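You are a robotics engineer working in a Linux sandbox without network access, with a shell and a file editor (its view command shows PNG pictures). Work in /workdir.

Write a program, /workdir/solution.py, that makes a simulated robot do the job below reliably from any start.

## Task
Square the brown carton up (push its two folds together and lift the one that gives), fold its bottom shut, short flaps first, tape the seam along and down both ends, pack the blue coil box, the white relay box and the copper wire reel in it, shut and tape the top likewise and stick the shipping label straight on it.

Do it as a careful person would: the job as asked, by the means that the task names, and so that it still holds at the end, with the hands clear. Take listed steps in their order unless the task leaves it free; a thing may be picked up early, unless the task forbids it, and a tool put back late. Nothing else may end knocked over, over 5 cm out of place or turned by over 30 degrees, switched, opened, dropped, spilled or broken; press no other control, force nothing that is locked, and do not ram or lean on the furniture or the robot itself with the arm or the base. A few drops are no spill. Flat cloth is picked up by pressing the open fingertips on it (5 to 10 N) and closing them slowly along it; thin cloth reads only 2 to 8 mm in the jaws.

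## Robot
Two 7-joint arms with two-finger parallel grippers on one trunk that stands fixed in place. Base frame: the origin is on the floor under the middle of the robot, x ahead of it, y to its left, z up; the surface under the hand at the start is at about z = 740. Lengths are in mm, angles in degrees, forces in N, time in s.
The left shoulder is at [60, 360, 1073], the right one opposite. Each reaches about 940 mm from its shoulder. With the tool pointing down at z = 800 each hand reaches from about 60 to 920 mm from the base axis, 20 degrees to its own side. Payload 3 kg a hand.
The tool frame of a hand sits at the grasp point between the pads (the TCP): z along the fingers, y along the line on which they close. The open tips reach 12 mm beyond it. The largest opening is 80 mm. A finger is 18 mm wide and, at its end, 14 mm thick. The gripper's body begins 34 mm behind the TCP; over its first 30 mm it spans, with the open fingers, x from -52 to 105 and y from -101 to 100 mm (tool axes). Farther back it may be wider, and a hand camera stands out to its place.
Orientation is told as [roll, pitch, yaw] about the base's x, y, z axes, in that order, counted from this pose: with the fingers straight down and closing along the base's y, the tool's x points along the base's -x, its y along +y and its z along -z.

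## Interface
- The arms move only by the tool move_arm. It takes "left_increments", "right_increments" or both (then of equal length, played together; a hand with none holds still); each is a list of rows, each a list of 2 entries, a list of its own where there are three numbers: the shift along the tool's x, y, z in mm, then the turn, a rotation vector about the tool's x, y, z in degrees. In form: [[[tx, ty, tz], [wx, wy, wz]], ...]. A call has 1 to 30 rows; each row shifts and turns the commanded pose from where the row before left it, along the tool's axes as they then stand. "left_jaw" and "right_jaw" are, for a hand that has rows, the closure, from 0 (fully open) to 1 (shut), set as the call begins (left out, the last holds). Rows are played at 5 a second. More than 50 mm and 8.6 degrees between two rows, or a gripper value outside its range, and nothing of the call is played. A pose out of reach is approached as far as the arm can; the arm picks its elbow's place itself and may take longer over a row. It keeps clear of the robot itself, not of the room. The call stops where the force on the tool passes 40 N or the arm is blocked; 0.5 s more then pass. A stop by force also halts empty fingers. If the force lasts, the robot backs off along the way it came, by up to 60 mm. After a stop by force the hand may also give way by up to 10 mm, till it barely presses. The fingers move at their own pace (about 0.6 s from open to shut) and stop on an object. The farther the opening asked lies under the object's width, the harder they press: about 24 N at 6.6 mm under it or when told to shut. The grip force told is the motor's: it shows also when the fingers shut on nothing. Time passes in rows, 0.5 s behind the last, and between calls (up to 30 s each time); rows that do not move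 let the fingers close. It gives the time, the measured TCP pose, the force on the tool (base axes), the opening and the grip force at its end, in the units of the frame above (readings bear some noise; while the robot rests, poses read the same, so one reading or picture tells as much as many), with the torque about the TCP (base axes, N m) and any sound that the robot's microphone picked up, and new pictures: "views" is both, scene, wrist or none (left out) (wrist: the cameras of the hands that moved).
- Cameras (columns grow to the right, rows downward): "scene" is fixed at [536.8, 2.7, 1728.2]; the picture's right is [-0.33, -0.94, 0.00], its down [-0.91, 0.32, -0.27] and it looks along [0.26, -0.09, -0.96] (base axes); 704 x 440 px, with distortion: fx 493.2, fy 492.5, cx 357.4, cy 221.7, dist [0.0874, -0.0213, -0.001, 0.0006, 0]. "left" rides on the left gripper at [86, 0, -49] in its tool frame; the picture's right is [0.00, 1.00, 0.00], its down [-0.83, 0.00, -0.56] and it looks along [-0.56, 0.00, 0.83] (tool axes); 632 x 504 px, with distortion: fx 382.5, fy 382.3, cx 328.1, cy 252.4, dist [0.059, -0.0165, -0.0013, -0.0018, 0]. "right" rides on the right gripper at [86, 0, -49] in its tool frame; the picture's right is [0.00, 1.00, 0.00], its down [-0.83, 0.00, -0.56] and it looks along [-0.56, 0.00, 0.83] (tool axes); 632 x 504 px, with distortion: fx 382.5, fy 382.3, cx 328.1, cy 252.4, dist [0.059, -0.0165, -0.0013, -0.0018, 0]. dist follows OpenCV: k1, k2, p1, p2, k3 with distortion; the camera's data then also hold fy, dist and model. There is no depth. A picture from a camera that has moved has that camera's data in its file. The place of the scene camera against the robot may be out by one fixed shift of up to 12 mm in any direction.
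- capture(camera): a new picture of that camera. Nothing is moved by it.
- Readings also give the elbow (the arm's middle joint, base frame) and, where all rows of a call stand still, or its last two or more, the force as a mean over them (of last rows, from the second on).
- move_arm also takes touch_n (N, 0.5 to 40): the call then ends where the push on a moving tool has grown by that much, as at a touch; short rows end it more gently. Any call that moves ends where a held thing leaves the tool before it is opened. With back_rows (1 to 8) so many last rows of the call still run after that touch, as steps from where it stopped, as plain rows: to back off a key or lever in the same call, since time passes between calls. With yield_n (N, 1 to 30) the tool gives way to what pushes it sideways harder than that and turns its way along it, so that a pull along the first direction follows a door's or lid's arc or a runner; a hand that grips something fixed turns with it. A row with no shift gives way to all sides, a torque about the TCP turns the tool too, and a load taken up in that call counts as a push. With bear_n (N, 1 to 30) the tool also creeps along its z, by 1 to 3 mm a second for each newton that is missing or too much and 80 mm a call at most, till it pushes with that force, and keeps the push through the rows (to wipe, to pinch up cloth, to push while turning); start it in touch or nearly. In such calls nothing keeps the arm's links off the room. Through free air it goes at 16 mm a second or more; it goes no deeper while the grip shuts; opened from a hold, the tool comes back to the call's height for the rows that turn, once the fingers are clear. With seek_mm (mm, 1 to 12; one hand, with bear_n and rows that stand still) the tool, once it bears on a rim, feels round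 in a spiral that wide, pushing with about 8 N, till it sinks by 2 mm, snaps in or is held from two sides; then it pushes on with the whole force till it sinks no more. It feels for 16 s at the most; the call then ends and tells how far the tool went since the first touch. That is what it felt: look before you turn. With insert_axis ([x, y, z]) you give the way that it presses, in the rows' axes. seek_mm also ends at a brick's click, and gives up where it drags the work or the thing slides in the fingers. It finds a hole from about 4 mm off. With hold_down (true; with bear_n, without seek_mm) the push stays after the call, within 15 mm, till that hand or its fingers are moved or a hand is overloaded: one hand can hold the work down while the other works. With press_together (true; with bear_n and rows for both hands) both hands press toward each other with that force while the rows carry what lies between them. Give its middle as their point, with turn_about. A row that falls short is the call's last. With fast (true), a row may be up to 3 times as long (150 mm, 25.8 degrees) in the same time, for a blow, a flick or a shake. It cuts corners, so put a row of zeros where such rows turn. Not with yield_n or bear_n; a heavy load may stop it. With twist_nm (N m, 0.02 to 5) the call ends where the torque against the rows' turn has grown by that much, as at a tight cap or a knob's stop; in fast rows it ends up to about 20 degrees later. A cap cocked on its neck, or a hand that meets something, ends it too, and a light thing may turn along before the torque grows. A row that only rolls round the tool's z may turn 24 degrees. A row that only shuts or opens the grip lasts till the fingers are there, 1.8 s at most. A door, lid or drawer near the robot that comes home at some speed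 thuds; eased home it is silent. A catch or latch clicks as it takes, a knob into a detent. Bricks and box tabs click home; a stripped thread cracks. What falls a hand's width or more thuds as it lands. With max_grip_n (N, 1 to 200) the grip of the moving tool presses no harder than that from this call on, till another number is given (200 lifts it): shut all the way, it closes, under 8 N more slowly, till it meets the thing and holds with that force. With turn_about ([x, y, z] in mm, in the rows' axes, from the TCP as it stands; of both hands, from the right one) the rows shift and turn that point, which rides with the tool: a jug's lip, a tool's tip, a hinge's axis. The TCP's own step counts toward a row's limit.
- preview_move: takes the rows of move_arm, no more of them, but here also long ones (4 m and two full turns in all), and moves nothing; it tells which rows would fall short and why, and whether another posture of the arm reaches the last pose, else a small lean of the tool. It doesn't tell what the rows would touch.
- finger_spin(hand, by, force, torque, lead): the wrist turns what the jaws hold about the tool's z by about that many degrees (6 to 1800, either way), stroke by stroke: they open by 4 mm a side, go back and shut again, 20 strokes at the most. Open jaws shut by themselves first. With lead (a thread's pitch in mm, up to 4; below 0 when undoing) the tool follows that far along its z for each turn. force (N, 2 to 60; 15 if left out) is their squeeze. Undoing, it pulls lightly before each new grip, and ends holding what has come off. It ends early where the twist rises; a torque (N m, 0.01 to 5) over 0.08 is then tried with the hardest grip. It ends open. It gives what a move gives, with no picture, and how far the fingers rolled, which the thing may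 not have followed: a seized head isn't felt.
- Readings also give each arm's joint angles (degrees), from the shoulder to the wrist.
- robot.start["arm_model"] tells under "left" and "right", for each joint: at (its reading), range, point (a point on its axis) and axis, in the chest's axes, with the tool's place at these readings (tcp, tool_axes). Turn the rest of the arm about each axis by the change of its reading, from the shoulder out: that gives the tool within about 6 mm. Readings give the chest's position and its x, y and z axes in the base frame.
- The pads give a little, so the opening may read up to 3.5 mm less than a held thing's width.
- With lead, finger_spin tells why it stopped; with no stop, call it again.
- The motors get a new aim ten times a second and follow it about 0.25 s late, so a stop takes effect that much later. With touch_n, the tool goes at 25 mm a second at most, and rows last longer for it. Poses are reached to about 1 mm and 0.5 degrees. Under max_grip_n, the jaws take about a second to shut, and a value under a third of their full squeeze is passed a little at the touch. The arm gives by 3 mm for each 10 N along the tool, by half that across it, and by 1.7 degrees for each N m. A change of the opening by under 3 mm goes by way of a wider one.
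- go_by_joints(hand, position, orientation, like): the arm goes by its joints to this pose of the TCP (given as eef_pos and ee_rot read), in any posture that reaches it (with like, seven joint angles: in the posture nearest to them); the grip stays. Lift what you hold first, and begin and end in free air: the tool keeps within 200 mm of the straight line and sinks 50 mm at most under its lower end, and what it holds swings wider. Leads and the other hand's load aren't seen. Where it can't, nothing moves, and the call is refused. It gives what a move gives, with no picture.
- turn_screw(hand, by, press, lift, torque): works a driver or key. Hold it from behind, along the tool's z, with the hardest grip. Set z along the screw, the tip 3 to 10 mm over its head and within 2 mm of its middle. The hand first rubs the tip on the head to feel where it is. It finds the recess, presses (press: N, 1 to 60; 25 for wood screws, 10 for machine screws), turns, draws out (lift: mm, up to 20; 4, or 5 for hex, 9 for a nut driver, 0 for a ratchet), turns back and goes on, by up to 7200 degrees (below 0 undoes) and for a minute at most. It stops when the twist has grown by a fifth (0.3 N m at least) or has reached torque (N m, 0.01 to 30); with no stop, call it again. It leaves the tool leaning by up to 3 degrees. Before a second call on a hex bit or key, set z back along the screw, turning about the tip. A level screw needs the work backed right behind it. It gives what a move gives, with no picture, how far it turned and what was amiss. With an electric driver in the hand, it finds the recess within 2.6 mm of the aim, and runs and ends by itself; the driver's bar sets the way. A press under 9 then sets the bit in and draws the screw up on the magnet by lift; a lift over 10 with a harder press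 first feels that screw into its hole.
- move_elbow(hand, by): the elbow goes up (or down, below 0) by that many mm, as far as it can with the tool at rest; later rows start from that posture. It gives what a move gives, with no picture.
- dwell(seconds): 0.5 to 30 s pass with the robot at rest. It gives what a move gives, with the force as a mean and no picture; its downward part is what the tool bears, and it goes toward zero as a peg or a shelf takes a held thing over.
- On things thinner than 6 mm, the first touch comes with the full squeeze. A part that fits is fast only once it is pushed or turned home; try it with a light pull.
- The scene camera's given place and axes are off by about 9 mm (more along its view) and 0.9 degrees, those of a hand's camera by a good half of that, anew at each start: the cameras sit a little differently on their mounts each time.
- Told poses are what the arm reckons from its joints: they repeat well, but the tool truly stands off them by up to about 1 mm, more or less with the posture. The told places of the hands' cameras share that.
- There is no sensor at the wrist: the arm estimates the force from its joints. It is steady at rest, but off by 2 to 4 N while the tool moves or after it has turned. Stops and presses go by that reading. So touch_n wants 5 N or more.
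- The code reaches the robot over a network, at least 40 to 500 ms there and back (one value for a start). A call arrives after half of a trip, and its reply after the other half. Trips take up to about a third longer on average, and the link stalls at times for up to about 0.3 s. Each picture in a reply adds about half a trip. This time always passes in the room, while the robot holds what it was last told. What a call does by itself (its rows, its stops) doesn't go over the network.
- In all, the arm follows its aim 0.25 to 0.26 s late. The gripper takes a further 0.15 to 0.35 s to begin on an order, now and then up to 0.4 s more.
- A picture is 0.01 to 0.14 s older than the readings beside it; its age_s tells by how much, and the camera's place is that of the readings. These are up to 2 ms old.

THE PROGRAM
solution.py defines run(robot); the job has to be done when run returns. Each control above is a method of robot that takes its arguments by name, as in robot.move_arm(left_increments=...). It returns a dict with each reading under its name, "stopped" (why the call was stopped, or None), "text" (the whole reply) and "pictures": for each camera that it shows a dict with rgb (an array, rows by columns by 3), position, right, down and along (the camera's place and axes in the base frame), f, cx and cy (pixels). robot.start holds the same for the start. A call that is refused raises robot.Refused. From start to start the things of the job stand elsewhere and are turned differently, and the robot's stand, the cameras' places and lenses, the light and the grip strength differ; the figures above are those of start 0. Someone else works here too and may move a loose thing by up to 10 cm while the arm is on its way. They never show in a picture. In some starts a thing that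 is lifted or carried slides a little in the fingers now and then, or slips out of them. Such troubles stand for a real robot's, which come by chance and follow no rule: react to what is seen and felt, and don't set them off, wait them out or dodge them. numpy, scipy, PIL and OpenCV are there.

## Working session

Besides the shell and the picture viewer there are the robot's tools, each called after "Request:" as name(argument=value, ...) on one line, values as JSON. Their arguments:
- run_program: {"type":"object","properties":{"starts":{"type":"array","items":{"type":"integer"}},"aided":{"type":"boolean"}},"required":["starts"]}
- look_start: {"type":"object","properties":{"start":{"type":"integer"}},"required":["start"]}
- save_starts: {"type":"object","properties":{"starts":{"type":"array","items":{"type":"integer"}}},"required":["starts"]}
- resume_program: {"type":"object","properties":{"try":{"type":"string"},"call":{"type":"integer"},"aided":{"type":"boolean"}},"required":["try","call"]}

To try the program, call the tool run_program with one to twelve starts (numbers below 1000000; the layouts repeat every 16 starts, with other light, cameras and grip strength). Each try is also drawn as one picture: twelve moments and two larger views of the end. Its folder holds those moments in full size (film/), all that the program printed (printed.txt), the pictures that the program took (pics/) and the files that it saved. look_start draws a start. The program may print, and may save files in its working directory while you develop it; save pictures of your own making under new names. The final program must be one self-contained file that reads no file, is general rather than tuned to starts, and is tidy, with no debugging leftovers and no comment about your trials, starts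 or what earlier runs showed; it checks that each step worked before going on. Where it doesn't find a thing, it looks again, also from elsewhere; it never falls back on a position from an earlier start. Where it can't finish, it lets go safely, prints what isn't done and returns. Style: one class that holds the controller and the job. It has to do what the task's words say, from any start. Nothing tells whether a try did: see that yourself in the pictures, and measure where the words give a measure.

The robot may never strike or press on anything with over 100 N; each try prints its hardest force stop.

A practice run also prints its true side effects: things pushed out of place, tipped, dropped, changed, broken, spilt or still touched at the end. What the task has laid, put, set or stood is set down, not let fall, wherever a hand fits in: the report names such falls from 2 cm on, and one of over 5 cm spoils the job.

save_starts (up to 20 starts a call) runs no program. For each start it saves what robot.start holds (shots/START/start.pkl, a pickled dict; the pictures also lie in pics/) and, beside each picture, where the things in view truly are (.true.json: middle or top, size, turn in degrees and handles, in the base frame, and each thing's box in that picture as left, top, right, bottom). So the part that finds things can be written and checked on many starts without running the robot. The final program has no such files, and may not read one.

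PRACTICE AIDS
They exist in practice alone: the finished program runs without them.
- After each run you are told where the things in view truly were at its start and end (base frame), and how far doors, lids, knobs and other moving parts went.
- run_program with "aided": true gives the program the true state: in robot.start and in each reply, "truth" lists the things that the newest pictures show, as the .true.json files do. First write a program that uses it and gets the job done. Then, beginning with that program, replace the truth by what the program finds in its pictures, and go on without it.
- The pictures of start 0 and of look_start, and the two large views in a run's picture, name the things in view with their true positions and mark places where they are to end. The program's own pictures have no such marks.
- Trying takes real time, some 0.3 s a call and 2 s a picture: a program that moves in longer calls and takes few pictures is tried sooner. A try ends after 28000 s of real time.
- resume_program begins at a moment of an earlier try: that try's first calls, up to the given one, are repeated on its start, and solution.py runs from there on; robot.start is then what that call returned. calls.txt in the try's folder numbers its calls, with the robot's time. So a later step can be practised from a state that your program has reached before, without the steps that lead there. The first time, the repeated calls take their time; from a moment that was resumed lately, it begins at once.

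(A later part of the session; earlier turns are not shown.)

Request:
run_program(starts=[81,82,83,84,85,86,87,88,89,90,91,92])

```text
start 81: the program ran to its end; ended at 891 s after 293 calls; force stops 0; side effects: none; picture: runs/085_start81/film.png
truly, at the start (base frame, mm): brown carton middle [726.0, -207.0, 742.0], turned -89.0 degrees; blue coil box middle [679.0, -17.0, 758.0], turned 115.0 degrees; brown carton inside top [682.0, -207.0, 818.0], turned -89.0 degrees; white relay box middle [628.0, 133.0, 757.0], turned 42.0 degrees; copper wire reel middle [811.0, -6.0, 760.0], turned 145.0 degrees; shipping label middle [823.0, 175.0, 815.0], turned -109.0 degrees; brown carton back bottom flap middle [640.0, -358.0, 751.0], turned to 0.0 degrees (shut 90.0, open 0.0); brown carton right bottom flap middle [644.0, -393.0, 744.0], turned to -0.0 degrees (shut 90.0, open 0.0); brown carton front bottom flap middle [637.0, -208.0, 742.0], turned to 0.0 degrees (shut 90.0, open 0.0); brown carton left bottom flap middle [641.0, -173.0, 748.0], turned to 0.0 degrees (shut 90.0, open 0.0); label feeder middle [855.0, 165.0, 777.0], turned -109.0 degrees; brown carton back wall middle [729.0, -357.0, 751.0], turned to 178.0 degrees (shut 90.0, open 0.0); brown carton left wall middle [726.0, -172.0, 748.0], turned to 2.0 degrees (shut 90.0, open 0.0); masking tape middle [790.0, 355.0, 752.0], turned -90.0 degrees; brown carton back top flap middle [818.0, -355.0, 751.0], turned to 0.0 degrees (shut 90.0, open 0.0); brown carton front top flap middle [815.0, -205.0, 742.0], turned to 0.0 degrees (shut 90.0, open 0.0)
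truly, at the end (base frame, mm): brown carton middle [634.0, -200.0, 792.0], turned 149.0 degrees; shipping label middle [689.0, -101.0, 845.0], turned -122.0 degrees
truly, parts that move: brown carton back bottom flap turns from 90 (shut) to 0 (open) degrees: 0 at the start, -105.3 to 90.3 on the way, 90 at the end; brown carton right bottom flap turns from 90 (shut) to 0 (open) degrees: -0 at the start, -0 to 120 on the way, 89.7 at the end; brown carton front bottom flap turns from 90 (shut) to 0 (open) degrees: 0 at the start, -107.4 to 90.9 on the way, 90 at the end; brown carton left bottom flap turns from 90 (shut) to 0 (open) degrees: 0 at the start, 0 to 124.2 on the way, 89.7 at the end; brown carton back wall turns from 90 (shut) to 0 (open) degrees: 178 at the start, 45 to 178 on the way, 92.5 at the end; brown carton left wall turns from 90 (shut) to 0 (open) degrees: 2 at the start, 2 to 135 on the way, 87.5 at the end; brown carton back top flap turns from 90 (shut) to 0 (open) degrees: 0 at the start, -105.3 to 90.3 on the way, 90.3 at the end; brown carton front top flap turns from 90 (shut) to 0 (open) degrees: 0 at the start, -109.7 to 90.6 on the way, 90.2 at the end
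Trying to stick the label on: the shipping label has moved
The job is done.

start 82: the program ran to its end; ended at 759 s after 268 calls; force stops 0; side effects: blue coil box was let fall 2 cm into its place; picture: runs/085_start82/film.png
truly, at the start (base frame, mm): brown carton middle [723.0, -187.0, 742.0], turned -88.0 degrees; blue coil box middle [677.0, 31.0, 758.0], turned 150.0 degrees; brown carton inside top [678.0, -189.0, 818.0], turned -88.0 degrees; white relay box middle [676.0, 163.0, 757.0], turned -44.0 degrees; copper wire reel middle [776.0, 140.0, 760.0], turned 91.0 degrees; shipping label middle [849.0, 32.0, 815.0], turned -101.0 degrees; brown carton back bottom flap middle [639.0, -340.0, 751.0], turned to 0.0 degrees (shut 90.0, open 0.0); brown carton front bottom flap middle [634.0, -190.0, 742.0], turned to 0.0 degrees (shut 90.0, open 0.0); brown carton left bottom flap middle [637.0, -155.0, 748.0], turned to 0.0 degrees (shut 90.0, open 0.0); brown carton back wall middle [728.0, -337.0, 751.0], turned to 178.0 degrees (shut 90.0, open 0.0); masking tape middle [790.0, 255.0, 752.0], turned -90.0 degrees; brown carton left wall middle [721.0, -152.0, 748.0], turned to 2.0 degrees (shut 90.0, open 0.0); brown carton back top flap middle [817.0, -334.0, 751.0], turned to 0.0 degrees (shut 90.0, open 0.0); brown carton front top flap middle [811.0, -184.0, 742.0], turned to 0.0 degrees (shut 90.0, open 0.0); brown carton left top flap middle [806.0, -149.0, 748.0], turned to 0.0 degrees (shut 90.0, open 0.0)
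truly, at the end (base frame, mm): brown carton middle [643.0, -191.0, 792.0], turned 149.0 degrees; shipping label middle [704.0, -91.0, 845.0], turned -121.0 degrees
truly, parts that move: brown carton back bottom flap turns from 90 (shut) to 0 (open) degrees: 0 at the start, -105.9 to 90.3 on the way, 90 at the end; brown carton front bottom flap turns from 90 (shut) to 0 (open) degrees: 0 at the start, -106.3 to 90.3 on the way, 90 at the end; brown carton left bottom flap turns from 90 (shut) to 0 (open) degrees: 0 at the start, 0 to 123.7 on the way, 89.7 at the end; brown carton back wall turns from 90 (shut) to 0 (open) degrees: 178 at the start, 45 to 178 on the way, 92.6 at the end; brown carton left wall turns from 90 (shut) to 0 (open) degrees: 2 at the start, 2 to 135 on the way, 87.4 at the end; brown carton back top flap turns from 90 (shut) to 0 (open) degrees: 0 at the start, -105.3 to 90.3 on the way, 90.2 at the end; brown carton front top flap turns from 90 (shut) to 0 (open) degrees: 0 at the start, -108.1 to 90.6 on the way, 90.2 at the end; brown carton left top flap turns from 90 (shut) to 0 (open) degrees: 0 at the start, -109.3 to 122.3 on the way, 89.9 at the end
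The job is done.

start 83: the program ran to its end; ended at 912 s after 321 calls; force stops 0; side effects: none; picture: runs/085_start83/film.png
truly, at the start (base frame, mm): brown carton middle [740.0, -220.0, 742.0], turned -90.0 degrees; blue coil box middle [718.0, -38.0, 758.0], turned -81.0 degrees; brown carton inside top [695.0, -220.0, 818.0], turned -90.0 degrees; white relay box middle [611.0, 3.0, 757.0], turned -130.0 degrees; copper wire reel middle [660.0, 231.0, 760.0], turned 88.0 degrees; shipping label middle [843.0, 85.0, 815.0], turned -90.0 degrees; masking tape middle [790.0, 305.0, 752.0], turned -90.0 degrees; brown carton front bottom flap middle [651.0, -220.0, 742.0], turned to 0.0 degrees (shut 90.0, open 0.0); brown carton left bottom flap middle [655.0, -185.0, 748.0], turned to 0.0 degrees (shut 90.0, open 0.0); brown carton back bottom flap middle [651.0, -370.0, 751.0], turned to 0.0 degrees (shut 90.0, open 0.0); brown carton right bottom flap middle [655.0, -405.0, 744.0], turned to -0.0 degrees (shut 90.0, open 0.0); label feeder middle [876.0, 85.0, 777.0], turned -90.0 degrees; brown carton left wall middle [740.0, -185.0, 748.0], turned to 2.0 degrees (shut 90.0, open 0.0); brown carton back wall middle [740.0, -370.0, 751.0], turned to 178.0 degrees (shut 90.0, open 0.0)
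truly, at the end (base frame, mm): brown carton middle [640.0, -192.0, 792.0], turned 149.0 degrees; shipping label middle [697.0, -92.0, 845.0], turned -121.0 degrees
truly, parts that move: brown carton front bottom flap turns from 90 (shut) to 0 (open) degrees: 0 at the start, -108.7 to 90.9 on the way, 90 at the end; brown carton left bottom flap turns from 90 (shut) to 0 (open) degrees: 0 at the start, 0 to 121.5 on the way, 89.7 at the end; brown carton back bottom flap turns from 90 (shut) to 0 (open) degrees: 0 at the start, -104.9 to 90.3 on the way, 90 at the end; brown carton right bottom flap turns from 90 (shut) to 0 (open) degrees: -0 at the start, -0 to 123.4 on the way, 89.7 at the end; brown carton left wall turns from 90 (shut) to 0 (open) degrees: 2 at the start, 2 to 135 on the way, 87.5 at the end; brown carton back wall turns from 90 (shut) to 0 (open) degrees: 178 at the start, 45 to 178 on the way, 92.5 at the end; brown carton back top flap turns from 90 (shut) to 0 (open) degrees: 0 at the start, -106.5 to 90.3 on the way, 90.3 at the end; brown carton front top flap turns from 90 (shut) to 0 (open) degrees: 0 at the start, -109.5 to 90.3 on the way, 90.2 at the end
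Trying to shut and tape the bottom: the gun doesn't sit well in the jaws
Trying to pack the copper wire reel: the copper wire reel has moved
Trying to pack the copper wire reel: the copper wire reel has moved
The job is done.

start 84: the program ran to its end; ended at 1032 s after 362 calls; force stops 0; side effects: none; picture: runs/085_start84/film.png
truly, at the start (base frame, mm): brown carton middle [740.0, -270.0, 742.0], turned -90.0 degrees; blue coil box middle [662.0, 25.0, 758.0], turned 101.0 degrees; brown carton inside top [695.0, -270.0, 818.0], turned -90.0 degrees; white relay box middle [737.0, -101.0, 757.0], turned 116.0 degrees; copper wire reel middle [640.0, 178.0, 760.0], turned -68.0 degrees; shipping label middle [843.0, 35.0, 815.0], turned -90.0 degrees; brown carton back bottom flap middle [651.0, -420.0, 751.0], turned to 0.0 degrees (shut 90.0, open 0.0); brown carton front bottom flap middle [651.0, -270.0, 742.0], turned to 0.0 degrees (shut 90.0, open 0.0); brown carton left bottom flap middle [655.0, -235.0, 748.0], turned to 0.0 degrees (shut 90.0, open 0.0); brown carton right bottom flap middle [655.0, -455.0, 744.0], turned to -0.0 degrees (shut 90.0, open 0.0); brown carton back wall middle [740.0, -420.0, 751.0], turned to 178.0 degrees (shut 90.0, open 0.0); brown carton left wall middle [740.0, -235.0, 748.0], turned to 2.0 degrees (shut 90.0, open 0.0)
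truly, at the end (base frame, mm): brown carton middle [633.0, -206.0, 792.0], turned 149.0 degrees; shipping label middle [689.0, -106.0, 845.0], turned -121.0 degrees
truly, parts that move: brown carton back bottom flap turns from 90 (shut) to 0 (open) degrees: 0 at the start, -106.5 to 90.3 on the way, 90 at the end; brown carton front bottom flap turns from 90 (shut) to 0 (open) degrees: 0 at the start, -105.9 to 90.3 on the way, 90 at the end; brown carton left bottom flap turns from 90 (shut) to 0 (open) degrees: 0 at the start, 0 to 124.5 on the way, 89.7 at the end; brown carton right bottom flap turns from 90 (shut) to 0 (open) degrees: -0 at the start, -0 to 118.7 on the way, 89.7 at the end; brown carton back wall turns from 90 (shut) to 0 (open) degrees: 178 at the start, 45 to 178 on the way, 91.4 at the end; brown carton left wall turns from 90 (shut) to 0 (open) degrees: 2 at the start, 2 to 135 on the way, 88.6 at the end; brown carton back top flap turns from 90 (shut) to 0 (open) degrees: 0 at the start, -107.5 to 90.3 on the way, 90.2 at the end; brown carton front top flap turns from 90 (shut) to 0 (open) degrees: 0 at the start, -109.4 to 90.7 on the way, 90.2 at the end
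Trying to shut and tape the bottom: stopped in row 13 (right hand): the held thing left the tool; the commanded pose is now the measured one
Trying to shut and tape the bottom: stopped in row 7 (right hand): the held thing left the tool; the commanded pose is now the measured one
Trying to shut and tape the top: stopped in row 14 (right hand): the held thing left the tool; the commanded pose is now the measured one
The job is done.

start 85: the program ran to its end; ended at 953 s after 324 calls; force stops 0; side effects: blue coil box was let fall 2 cm into its place; picture: runs/085_start85/film.png
truly, at the start (base frame, mm): brown carton middle [799.0, -300.0, 742.0], turned -95.0 degrees; blue coil box middle [705.0, -53.0, 758.0], turned -149.0 degrees; brown carton inside top [755.0, -296.0, 818.0], turned -95.0 degrees; white relay box middle [641.0, 225.0, 757.0], turned 54.0 degrees; copper wire reel middle [701.0, 53.0, 760.0], turned -165.0 degrees; shipping label middle [854.0, 15.0, 815.0], turned -101.0 degrees; brown carton front bottom flap middle [711.0, -292.0, 742.0], turned to 0.0 degrees (shut 90.0, open 0.0); brown carton left bottom flap middle [718.0, -258.0, 748.0], turned to 0.0 degrees (shut 90.0, open 0.0); brown carton back bottom flap middle [698.0, -442.0, 751.0], turned to 0.0 degrees (shut 90.0, open 0.0); masking tape middle [790.0, 255.0, 752.0], turned -90.0 degrees; brown carton right bottom flap middle [699.0, -477.0, 744.0], turned to -0.0 degrees (shut 90.0, open 0.0); brown carton left wall middle [803.0, -265.0, 748.0], turned to 2.0 degrees (shut 90.0, open 0.0); brown carton back wall middle [786.0, -450.0, 751.0], turned to 178.0 degrees (shut 90.0, open 0.0)
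truly, at the end (base frame, mm): brown carton middle [640.0, -188.0, 792.0], turned 148.0 degrees; shipping label middle [698.0, -87.0, 845.0], turned -121.0 degrees
truly, parts that move: brown carton front bottom flap turns from 90 (shut) to 0 (open) degrees: 0 at the start, -109.1 to 90.9 on the way, 90 at the end; brown carton left bottom flap turns from 90 (shut) to 0 (open) degrees: 0 at the start, 0 to 122.3 on the way, 89.7 at the end; brown carton back bottom flap turns from 90 (shut) to 0 (open) degrees: 0 at the start, -104.5 to 90.3 on the way, 90 at the end; brown carton right bottom flap turns from 90 (shut) to 0 (open) degrees: -0 at the start, -0 to 122.3 on the way, 89.7 at the end; brown carton left wall turns from 90 (shut) to 0 (open) degrees: 2 at the start, 2 to 135 on the way, 87.4 at the end; brown carton back wall turns from 90 (shut) to 0 (open) degrees: 178 at the start, 45 to 178 on the way, 92.6 at the end; brown carton left top flap turns from 90 (shut) to 0 (open) degrees: 0 at the start, -110.9 to 124.9 on the way, 89.9 at the end; brown carton front top flap turns from 90 (shut) to 0 (open) degrees: 0 at the start, -110.8 to 90.6 on the way, 90.2 at the end
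Trying to turn it over: the carton isn't between the hands
Trying to turn it over: the carton isn't between the hands
Trying to turn it over: the carton isn't between the hands
The job is done.

start 86: the program ran to its end; ended at 962 s after 320 calls; force stops 0; side effects: blue coil box was let fall 2 cm into its place; picture: runs/085_start86/film.png
truly, at the start (base frame, mm): brown carton middle [735.0, -206.0, 742.0], turned -72.0 degrees; blue coil box middle [752.0, 138.0, 758.0], turned -167.0 degrees; brown carton inside top [693.0, -220.0, 818.0], turned -72.0 degrees; white relay box middle [670.0, 275.0, 757.0], turned -43.0 degrees; copper wire reel middle [630.0, 69.0, 760.0], turned 102.0 degrees; shipping label middle [779.0, 9.0, 815.0], turned -92.0 degrees; brown carton left bottom flap middle [643.0, -199.0, 748.0], turned to 0.0 degrees (shut 90.0, open 0.0); brown carton front bottom flap middle [651.0, -234.0, 742.0], turned to 0.0 degrees (shut 90.0, open 0.0); brown carton left wall middle [724.0, -172.0, 748.0], turned to 2.0 degrees (shut 90.0, open 0.0); brown carton back bottom flap middle [698.0, -376.0, 751.0], turned to 0.0 degrees (shut 90.0, open 0.0); brown carton back wall middle [782.0, -348.0, 751.0], turned to 178.0 degrees (shut 90.0, open 0.0); brown carton left top flap middle [805.0, -146.0, 748.0], turned to 0.0 degrees (shut 90.0, open 0.0); brown carton front top flap middle [819.0, -178.0, 742.0], turned to 0.0 degrees (shut 90.0, open 0.0); brown carton back top flap middle [866.0, -320.0, 751.0], turned to 0.0 degrees (shut 90.0, open 0.0); label feeder middle [812.0, 8.0, 777.0], turned -92.0 degrees; masking tape middle [790.0, 305.0, 752.0], turned -90.0 degrees
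truly, at the end (base frame, mm): brown carton middle [618.0, -228.0, 792.0], turned 149.0 degrees; shipping label middle [676.0, -126.0, 845.0], turned -121.0 degrees
truly, parts that move: brown carton left bottom flap turns from 90 (shut) to 0 (open) degrees: 0 at the start, 0 to 123.2 on the way, 89.7 at the end; brown carton front bottom flap turns from 90 (shut) to 0 (open) degrees: 0 at the start, -108.2 to 90.9 on the way, 90 at the end; brown carton left wall turns from 90 (shut) to 0 (open) degrees: 2 at the start, 2 to 135 on the way, 87.5 at the end; brown carton back bottom flap turns from 90 (shut) to 0 (open) degrees: 0 at the start, -105.5 to 90.3 on the way, 90 at the end; brown carton back wall turns from 90 (shut) to 0 (open) degrees: 178 at the start, 45 to 178 on the way, 92.5 at the end; brown carton left top flap turns from 90 (shut) to 0 (open) degrees: 0 at the start, -108.7 to 120.4 on the way, 89.9 at the end; brown carton front top flap turns from 90 (shut) to 0 (open) degrees: 0 at the start, -109.9 to 90.3 on the way, 90.2 at the end; brown carton back top flap turns from 90 (shut) to 0 (open) degrees: 0 at the start, -105.7 to 90.3 on the way, 90.2 at the end
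The job is done.

start 87: the program ran to its end; ended at 798 s after 287 calls; force stops 0; side effects: blue coil box was let fall 2 cm into its place; picture: runs/085_start87/film.png
truly, at the start (base frame, mm): brown carton middle [755.0, -190.0, 742.0], turned -91.0 degrees; blue coil box middle [750.0, 56.0, 758.0], turned 56.0 degrees; brown carton inside top [711.0, -189.0, 818.0], turned -91.0 degrees; white relay box middle [638.0, 22.0, 757.0], turned 57.0 degrees; copper wire reel middle [737.0, 239.0, 760.0], turned -55.0 degrees; shipping label middle [843.0, 135.0, 815.0], turned -90.0 degrees; brown carton back bottom flap middle [665.0, -338.0, 751.0], turned to 0.0 degrees (shut 90.0, open 0.0); brown carton right bottom flap middle [668.0, -373.0, 744.0], turned to -0.0 degrees (shut 90.0, open 0.0); brown carton front bottom flap middle [667.0, -188.0, 742.0], turned to 0.0 degrees (shut 90.0, open 0.0); brown carton left bottom flap middle [671.0, -153.0, 748.0], turned to 0.0 degrees (shut 90.0, open 0.0); brown carton back wall middle [753.0, -340.0, 751.0], turned to 178.0 degrees (shut 90.0, open 0.0); masking tape middle [790.0, 355.0, 752.0], turned -90.0 degrees; label feeder middle [876.0, 135.0, 777.0], turned -90.0 degrees; brown carton left wall middle [756.0, -155.0, 748.0], turned to 2.0 degrees (shut 90.0, open 0.0); brown carton back top flap middle [842.0, -341.0, 751.0], turned to 0.0 degrees (shut 90.0, open 0.0); red tape gun middle [764.0, -541.0, 769.0], turned 10.0 degrees
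truly, at the end (base frame, mm): brown carton middle [644.0, -199.0, 792.0], turned 149.0 degrees; shipping label middle [696.0, -97.0, 845.0], turned -121.0 degrees
truly, parts that move: brown carton back bottom flap turns from 90 (shut) to 0 (open) degrees: 0 at the start, -104.8 to 90.3 on the way, 90 at the end; brown carton right bottom flap turns from 90 (shut) to 0 (open) degrees: -0 at the start, -0 to 120.9 on the way, 89.7 at the end; brown carton front bottom flap turns from 90 (shut) to 0 (open) degrees: 0 at the start, -106.9 to 90.3 on the way, 90 at the end; brown carton left bottom flap turns from 90 (shut) to 0 (open) degrees: 0 at the start, 0 to 123.6 on the way, 89.7 at the end; brown carton back wall turns from 90 (shut) to 0 (open) degrees: 178 at the start, 45.1 to 178 on the way, 92.5 at the end; brown carton left wall turns from 90 (shut) to 0 (open) degrees: 2 at the start, 2 to 134.9 on the way, 87.5 at the end; brown carton back top flap turns from 90 (shut) to 0 (open) degrees: 0 at the start, -104.9 to 90.3 on the way, 90.2 at the end; brown carton left top flap turns from 90 (shut) to 0 (open) degrees: 0 at the start, -109.3 to 120.7 on the way, 89.9 at the end
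The job is done.

start 88: the program ran to its end; ended at 1066 s after 344 calls; force stops 0; side effects: none; picture: runs/085_start88/film.png
truly, at the start (base frame, mm): brown carton middle [708.0, -200.0, 742.0], turned -84.0 degrees; blue coil box middle [688.0, -14.0, 758.0], turned 74.0 degrees; brown carton inside top [664.0, -204.0, 818.0], turned -84.0 degrees; white relay box middle [717.0, 99.0, 757.0], turned 113.0 degrees; copper wire reel middle [805.0, 26.0, 760.0], turned 61.0 degrees; shipping label middle [845.0, 146.0, 815.0], turned -83.0 degrees; label feeder middle [877.0, 150.0, 777.0], turned -83.0 degrees; brown carton back bottom flap middle [635.0, -358.0, 751.0], turned to 0.0 degrees (shut 90.0, open 0.0); brown carton front bottom flap middle [620.0, -209.0, 742.0], turned to 0.0 degrees (shut 90.0, open 0.0); brown carton left bottom flap middle [620.0, -173.0, 748.0], turned to 0.0 degrees (shut 90.0, open 0.0); masking tape middle [790.0, 355.0, 752.0], turned -90.0 degrees; brown carton right bottom flap middle [643.0, -392.0, 744.0], turned to -0.0 degrees (shut 90.0, open 0.0); brown carton back wall middle [724.0, -349.0, 751.0], turned to 178.0 degrees (shut 90.0, open 0.0); brown carton left wall middle [705.0, -165.0, 748.0], turned to 2.0 degrees (shut 90.0, open 0.0); brown carton left top flap middle [789.0, -156.0, 748.0], turned to 0.0 degrees (shut 90.0, open 0.0); brown carton front top flap middle [797.0, -190.0, 742.0], turned to 0.0 degrees (shut 90.0, open 0.0)
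truly, at the end (base frame, mm): brown carton middle [643.0, -193.0, 792.0], turned 152.0 degrees; shipping label middle [696.0, -92.0, 845.0], turned -119.0 degrees
truly, parts that move: brown carton back bottom flap turns from 90 (shut) to 0 (open) degrees: 0 at the start, -103.4 to 90.3 on the way, 90 at the end; brown carton front bottom flap turns from 90 (shut) to 0 (open) degrees: 0 at the start, -110.7 to 90.3 on the way, 90 at the end; brown carton left bottom flap turns from 90 (shut) to 0 (open) degrees: 0 at the start, 0 to 121.6 on the way, 89.7 at the end; brown carton right bottom flap turns from 90 (shut) to 0 (open) degrees: -0 at the start, -0 to 122.5 on the way, 89.7 at the end; brown carton back wall turns from 90 (shut) to 0 (open) degrees: 178 at the start, 45 to 178 on the way, 91.4 at the end; brown carton left wall turns from 90 (shut) to 0 (open) degrees: 2 at the start, 2 to 135 on the way, 88.6 at the end; brown carton left top flap turns from 90 (shut) to 0 (open) degrees: 0 at the start, -109.5 to 122.7 on the way, 90 at the end; brown carton front top flap turns from 90 (shut) to 0 (open) degrees: 0 at the start, -109.2 to 90.7 on the way, 90.2 at the end
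Trying to make room: stopped in row 8 (left hand): the held thing left the tool; the commanded pose is now the measured one
Trying to make room: the blue coil box has moved
Trying to pack the white relay box: the white relay box has moved
Trying to pack the white relay box: the white relay box isn't where it was
The job is done.

start 89: the program ran to its end; ended at 741 s after 267 calls; force stops 0; side effects: none; picture: runs/085_start89/film.png
truly, at the start (base frame, mm): brown carton middle [694.0, -136.0, 742.0], turned -81.0 degrees; blue coil box middle [724.0, 60.0, 758.0], turned -120.0 degrees; brown carton inside top [650.0, -143.0, 818.0], turned -81.0 degrees; white relay box middle [668.0, 259.0, 757.0], turned 141.0 degrees; copper wire reel middle [762.0, 212.0, 760.0], turned -32.0 degrees; shipping label middle [864.0, 142.0, 815.0], turned -114.0 degrees; brown carton back bottom flap middle [629.0, -298.0, 751.0], turned to 0.0 degrees (shut 90.0, open 0.0); brown carton front bottom flap middle [606.0, -150.0, 742.0], turned to 0.0 degrees (shut 90.0, open 0.0); brown carton left bottom flap middle [604.0, -115.0, 748.0], turned to 0.0 degrees (shut 90.0, open 0.0); brown carton back wall middle [717.0, -284.0, 751.0], turned to 178.0 degrees (shut 90.0, open 0.0); brown carton left wall middle [688.0, -101.0, 748.0], turned to 2.0 degrees (shut 90.0, open 0.0); brown carton back top flap middle [805.0, -270.0, 751.0], turned to 0.0 degrees (shut 90.0, open 0.0); brown carton front top flap middle [781.0, -122.0, 742.0], turned to 0.0 degrees (shut 90.0, open 0.0); brown carton left top flap middle [772.0, -88.0, 748.0], turned to 0.0 degrees (shut 90.0, open 0.0); masking tape middle [790.0, 355.0, 752.0], turned -90.0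 degrees; red tape gun middle [758.0, -507.0, 769.0], turned -8.0 degrees
truly, at the end (base frame, mm): brown carton middle [639.0, -196.0, 792.0], turned 148.0 degrees; shipping label middle [696.0, -94.0, 845.0], turned -121.0 degrees
truly, parts that move: brown carton back bottom flap turns from 90 (shut) to 0 (open) degrees: 0 at the start, -106.7 to 90.3 on the way, 90 at the end; brown carton front bottom flap turns from 90 (shut) to 0 (open) degrees: 0 at the start, -106.9 to 90.3 on the way, 90 at the end; brown carton left bottom flap turns from 90 (shut) to 0 (open) degrees: 0 at the start, 0 to 124.9 on the way, 89.7 at the end; brown carton back wall turns from 90 (shut) to 0 (open) degrees: 178 at the start, 45 to 178 on the way, 92.5 at the end; brown carton left wall turns from 90 (shut) to 0 (open) degrees: 2 at the start, 2 to 135 on the way, 87.5 at the end; brown carton back top flap turns from 90 (shut) to 0 (open) degrees: 0 at the start, -109.2 to 90.3 on the way, 90.2 at the end; brown carton front top flap turns from 90 (shut) to 0 (open) degrees: 0 at the start, -108.6 to 90.6 on the way, 90.2 at the end; brown carton left top flap turns from 90 (shut) to 0 (open) degrees: 0 at the start, -109.3 to 122.2 on the way, 89.9 at the end
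The job is done.

start 90: the program ran to its end; ended at 816 s after 302 calls; force stops 0; side effects: none; picture: runs/085_start90/film.png
truly, at the start (base frame, mm): brown carton middle [712.0, -24.0, 742.0], turned -81.0 degrees; blue coil box middle [664.0, 168.0, 758.0], turned -26.0 degrees; brown carton inside top [668.0, -31.0, 818.0], turned -81.0 degrees; white relay box middle [626.0, 300.0, 757.0], turned -56.0 degrees; copper wire reel middle [708.0, 259.0, 760.0], turned -98.0 degrees; shipping label middle [869.0, 104.0, 815.0], turned -75.0 degrees; brown carton back bottom flap middle [647.0, -185.0, 751.0], turned to 0.0 degrees (shut 90.0, open 0.0); brown carton back wall middle [735.0, -172.0, 751.0], turned to 178.0 degrees (shut 90.0, open 0.0); red tape gun middle [764.0, -393.0, 769.0], turned 33.0 degrees; brown carton back top flap middle [823.0, -158.0, 751.0], turned to 0.0 degrees (shut 90.0, open 0.0); brown carton front bottom flap middle [624.0, -37.0, 742.0], turned to 0.0 degrees (shut 90.0, open 0.0); brown carton left bottom flap middle [623.0, -2.0, 748.0], turned to 0.0 degrees (shut 90.0, open 0.0); brown carton left wall middle [707.0, 11.0, 748.0], turned to 2.0 degrees (shut 90.0, open 0.0); brown carton front top flap middle [800.0, -10.0, 742.0], turned to 0.0 degrees (shut 90.0, open 0.0); brown carton left top flap middle [791.0, 24.0, 748.0], turned to 0.0 degrees (shut 90.0, open 0.0)
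truly, at the end (base frame, mm): brown carton middle [644.0, -188.0, 792.0], turned 151.0 degrees; blue coil box middle [834.0, 194.0, 790.0], turned -61.0 degrees; brown carton inside top [682.0, -121.0, 748.0], turned 151.0 degrees; white relay box middle [626.0, 300.0, 757.0], turned -56.0 degrees; copper wire reel middle [708.0, 259.0, 760.0], turned -98.0 degrees; shipping label middle [869.0, 104.0, 815.0], turned -75.0 degrees; brown carton front top flap middle [629.0, -215.0, 865.0], turned to -55.7 degrees (shut 90.0, open 0.0)
truly, parts that move: brown carton back bottom flap turns from 90 (shut) to 0 (open) degrees: 0 at the start, -106.5 to 90.3 on the way, 90 at the end; brown carton back wall turns from 90 (shut) to 0 (open) degrees: 178 at the start, 45 to 178 on the way, 92.5 at the end; brown carton back top flap turns from 90 (shut) to 0 (open) degrees: 0 at the start, -105.5 to 2.4 on the way, -54 at the end; brown carton front bottom flap turns from 90 (shut) to 0 (open) degrees: 0 at the start, -108.5 to 90.9 on the way, 90.1 at the end; brown carton left bottom flap turns from 90 (shut) to 0 (open) degrees: 0 at the start, 0 to 122.3 on the way, 89.7 at the end; brown carton left wall turns from 90 (shut) to 0 (open) degrees: 2 at the start, 2 to 135 on the way, 87.5 at the end; brown carton front top flap turns from 90 (shut) to 0 (open) degrees: 0 at the start, -108.5 to 2.2 on the way, -55.7 at the end; brown carton left top flap turns from 90 (shut) to 0 (open) degrees: 0 at the start, -111.2 to 1.3 on the way, -57.4 at the end
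Trying to pack the blue coil box: stopped in row 6 (left hand): the held thing left the tool; the commanded pose is now the measured one
Trying to pack the blue coil box: left hand out of reach, approached as far as the arm can
Trying to pack the blue coil box: left hand out of reach, approached as far as the arm can
Trying to pack the blue coil box: left hand out of reach, approached as far as the arm can
Trying to pack the blue coil box: stopped in row 6 (left hand): the held thing left the tool; the commanded pose is now the measured one
Trying to pack the blue coil box: the blue coil box isn't where it was
Trying to pack the blue coil box: the blue coil box isn't where it was
Trying to pack the blue coil box: the blue coil box isn't where it was
Not done: pack the blue coil box; pack the white relay box; pack the copper wire reel; shut and tape the top; stick the label on

start 91: the program ran to its end; ended at 963 s after 293 calls; force stops 0; side effects: none; picture: runs/085_start91/film.png
truly, at the start (base frame, mm): brown carton middle [669.0, -51.0, 742.0], turned -77.0 degrees; blue coil box middle [650.0, 156.0, 758.0], turned 42.0 degrees; brown carton inside top [626.0, -61.0, 818.0], turned -77.0 degrees; white relay box middle [591.0, 306.0, 757.0], turned -117.0 degrees; copper wire reel middle [674.0, 356.0, 760.0], turned 20.0 degrees; shipping label middle [852.0, 178.0, 815.0], turned -92.0 degrees; brown carton back bottom flap middle [617.0, -217.0, 751.0], turned to 0.0 degrees (shut 90.0, open 0.0); brown carton back wall middle [704.0, -196.0, 751.0], turned to 178.0 degrees (shut 90.0, open 0.0); brown carton front bottom flap middle [583.0, -71.0, 742.0], turned to 0.0 degrees (shut 90.0, open 0.0); brown carton left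 bottom flap middle [578.0, -36.0, 748.0], turned to 0.0 degrees (shut 90.0, open 0.0); brown carton back top flap middle [790.0, -176.0, 751.0], turned to 0.0 degrees (shut 90.0, open 0.0); brown carton left wall middle [661.0, -16.0, 748.0], turned to 2.0 degrees (shut 90.0, open 0.0); masking tape middle [790.0, 405.0, 752.0], turned -90.0 degrees; brown carton front top flap middle [755.0, -30.0, 742.0], turned to 0.0 degrees (shut 90.0, open 0.0); brown carton left top flap middle [743.0, 3.0, 748.0], turned to 0.0 degrees (shut 90.0, open 0.0); red tape gun middle [796.0, -449.0, 769.0], turned 12.0 degrees
truly, at the end (base frame, mm): brown carton middle [638.0, -197.0, 792.0], turned 151.0 degrees; blue coil box middle [748.0, -139.0, 765.0], turned 61.0 degrees; brown carton inside top [674.0, -130.0, 748.0], turned 151.0 degrees; white relay box middle [689.0, -92.0, 760.0], turned -119.0 degrees; copper wire reel middle [652.0, -159.0, 763.0], turned 173.0 degrees; shipping label middle [852.0, 178.0, 815.0], turned -92.0 degrees
truly, parts that move: brown carton back bottom flap turns from 90 (shut) to 0 (open) degrees: 0 at the start, -106.4 to 90.3 on the way, 90 at the end; brown carton back wall turns from 90 (shut) to 0 (open) degrees: 178 at the start, 45 to 178 on the way, 90.4 at the end; brown carton front bottom flap turns from 90 (shut) to 0 (open) degrees: 0 at the start, -109.3 to 91.2 on the way, 90 at the end; brown carton left bottom flap turns from 90 (shut) to 0 (open) degrees: 0 at the start, 0 to 119.4 on the way, 89.7 at the end; brown carton back top flap turns from 90 (shut) to 0 (open) degrees: 0 at the start, -105.6 to 90.3 on the way, 46.8 at the end; brown carton left wall turns from 90 (shut) to 0 (open) degrees: 2 at the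 start, 2 to 135 on the way, 89.6 at the end; brown carton front top flap turns from 90 (shut) to 0 (open) degrees: 0 at the start, -109 to 90.9 on the way, 45.5 at the end; brown carton left top flap turns from 90 (shut) to 0 (open) degrees: 0 at the start, -111.8 to 122.8 on the way, 86.8 at the end
Trying to make room: stopped in row 3 (left hand): the held thing left the tool; the commanded pose is now the measured one
Trying to make room: stopped in row 7 (left hand): the held thing left the tool; the commanded pose is now the measured one
Trying to pack the blue coil box: the blue coil box has moved
Trying to pack the blue coil box: the blue coil box has moved
Trying to pack the copper wire reel: stopped in row 6 (left hand): the held thing left the tool; the commanded pose is now the measured one
Trying to shut and tape the top: stopped in row 19 (right hand): the held thing left the tool; the commanded pose is now the measured one
Trying to shut and tape the top: the gun can't be gripped where it lies
Trying to shut and tape the top: the gun can't be gripped where it lies
Trying to shut and tape the top: the gun can't be gripped where it lies
Trying to shut and tape the top: the gun can't be gripped where it lies
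Trying to shut and tape the top: the gun can't be gripped where it lies
Trying to shut and tape the top: the gun can't be gripped where it lies
Trying to shut and tape the top: the gun can't be gripped where it lies
Not done: shut and tape the top; stick the label on

start 92: the program ran to its end; ended at 844 s after 311 calls; force stops 3, the hardest at 44 N; side effects: none; picture: runs/085_start92/film.png
truly, at the start (base frame, mm): brown carton middle [740.0, -111.0, 742.0], turned -97.0 degrees; blue coil box middle [676.0, 106.0, 758.0], turned -125.0 degrees; brown carton inside top [696.0, -106.0, 818.0], turned -97.0 degrees; white relay box middle [779.0, 104.0, 757.0], turned 92.0 degrees; copper wire reel middle [835.0, 250.0, 760.0], turned -150.0 degrees; shipping label middle [893.0, 112.0, 815.0], turned -105.0 degrees; brown carton back bottom flap middle [633.0, -249.0, 751.0], turned to 0.0 degrees (shut 90.0, open 0.0); brown carton front bottom flap middle [652.0, -100.0, 742.0], turned to 0.0 degrees (shut 90.0, open 0.0); brown carton left bottom flap middle [660.0, -66.0, 748.0], turned to 0.0 degrees (shut 90.0, open 0.0); brown carton back wall middle [721.0, -260.0, 751.0], turned to 178.0 degrees (shut 90.0, open 0.0); brown carton left wall middle [744.0, -76.0, 748.0], turned to 2.0 degrees (shut 90.0, open 0.0); brown carton back top flap middle [809.0, -271.0, 751.0], turned to 0.0 degrees (shut 90.0, open 0.0); brown carton front top flap middle [828.0, -122.0, 742.0], turned to 0.0 degrees (shut 90.0, open 0.0); brown carton left top flap middle [828.0, -87.0, 748.0], turned to 0.0 degrees (shut 90.0, open 0.0)
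truly, at the end (base frame, mm): brown carton middle [638.0, -197.0, 792.0], turned 147.0 degrees; shipping label middle [699.0, -98.0, 845.0], turned -124.0 degrees
truly, parts that move: brown carton back bottom flap turns from 90 (shut) to 0 (open) degrees: 0 at the start, -109.2 to 90.3 on the way, 90 at the end; brown carton front bottom flap turns from 90 (shut) to 0 (open) degrees: 0 at the start, -109.9 to 90.9 on the way, 90 at the end; brown carton left bottom flap turns from 90 (shut) to 0 (open) degrees: 0 at the start, 0 to 127 on the way, 89.7 at the end; brown carton back wall turns from 90 (shut) to 0 (open) degrees: 178 at the start, 45 to 178 on the way, 92.6 at the end; brown carton left wall turns from 90 (shut) to 0 (open) degrees: 2 at the start, 2 to 135 on the way, 87.4 at the end; brown carton back top flap turns from 90 (shut) to 0 (open) degrees: 0 at the start, -107.8 to 90.3 on the way, 90.3 at the end; brown carton front top flap turns from 90 (shut) to 0 (open) degrees: 0 at the start, -108.1 to 90.3 on the way, 90.2 at the end; brown carton left top flap turns from 90 (shut) to 0 (open) degrees: 0 at the start, -108.2 to 120.2 on the way, 90 at the end
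Trying to shut and tape the bottom: stopped in row 13 (right hand): the force on the tool passed its limit at 42 N (the readings are from after the stop); the commanded pose is now the measured one
The job is done.
```

```bash
cd /workdir; cp solution.py safe_085.py; ls runs/085_start90 runs/085_start90/film; ls runs/085_start90/pics | tail -60 | tr '\n' ' '; echo; tail -60 runs/085_start90/calls.txt | cut -c1-200
```

```text
runs/085_start90:
calls.txt
film
film.png
pics
printed.txt
solution.py

runs/085_start90/film:
00_0s.png
01_117s.png
02_347s.png
03_485s.png
04_567s.png
05_662s.png
06_688s.png
07_725s.png
08_750s.png
09_773s.png
10_808s.png
11_816s.png
291_scene.json 291_scene.png 292_left.json 292_left.png 294_scene.json 294_scene.png 295_left.json 295_left.png 296_scene.json 296_scene.png 297_right.json 297_right.png 298_scene.json 298_scene.png 299_right.json 299_right.png 300_scene.json 300_scene.png 301_left.json 301_left.png 302_scene.json 302_scene.png 303_right.json 303_right.png 304_scene.json 304_scene.png 307_left.json 307_left.png 307_right.json 307_right.png 307_scene.json 307_scene.png 308_scene.json 308_scene.png 309_left.json 309_left.png 311_scene.json 311_scene.png 312_left.json 312_left.png 313_scene.json 313_scene.png 314_right.json 314_right.png 315_scene.json 315_scene.png 316_right.json 316_right.png 317_scene.json 317_scene.png 318_left.json 318_left.png 319_scene.json 319_scene.png 320_right.json 320_right.png 321_scene.json 321_scene.png 324_scene.json 324_scene.png 
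243 645.9 s move_arm
244 648.1 s move_arm
245 650.3 s move_arm
246 653.4 s move_arm
247 656.4 s move_arm
248 658.9 s move_arm
249 661.8 s move_arm
250 664.1 s move_arm
251 666.7 s move_arm
252 672.3 s move_arm
253 676.0 s move_arm
254 677.3 s move_arm
255 680.9 s move_arm
256 684.2 s move_arm
257 687.5 s move_arm
258 690.4 s move_arm
259 692.8 s move_arm
260 695.7 s move_arm
261 699.4 s move_arm
262 701.9 s move_arm
263 704.9 s move_arm
264 707.9 s move_arm
265 710.5 s move_arm
266 717.1 s move_arm
267 717.9 s move_arm
268 721.4 s move_arm
269 724.9 s move_arm
270 727.6 s move_arm
271 729.0 s move_arm
272 732.8 s move_arm
273 736.0 s move_arm
274 739.3 s move_arm
275 741.4 s move_arm
276 743.6 s move_arm
277 746.5 s move_arm
278 749.5 s move_arm
279 752.0 s move_arm
280 754.9 s move_arm
281 757.2 s move_arm
282 760.0 s move_arm
283 765.2 s move_arm
284 766.1 s move_arm
285 769.6 s move_arm
286 773.0 s move_arm
287 775.7 s move_arm
288 776.8 s move_arm
289 780.6 s move_arm
290 783.8 s move_arm
291 787.0 s move_arm
292 789.0 s move_arm
293 791.4 s move_arm
294 794.3 s move_arm
295 797.4 s move_arm
296 799.9 s move_arm
297 803.0 s move_arm
298 805.3 s move_arm
299 807.9 s move_arm
300 813.7 s move_arm
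301 814.5 s move_arm
302 815.6 s move_arm
```

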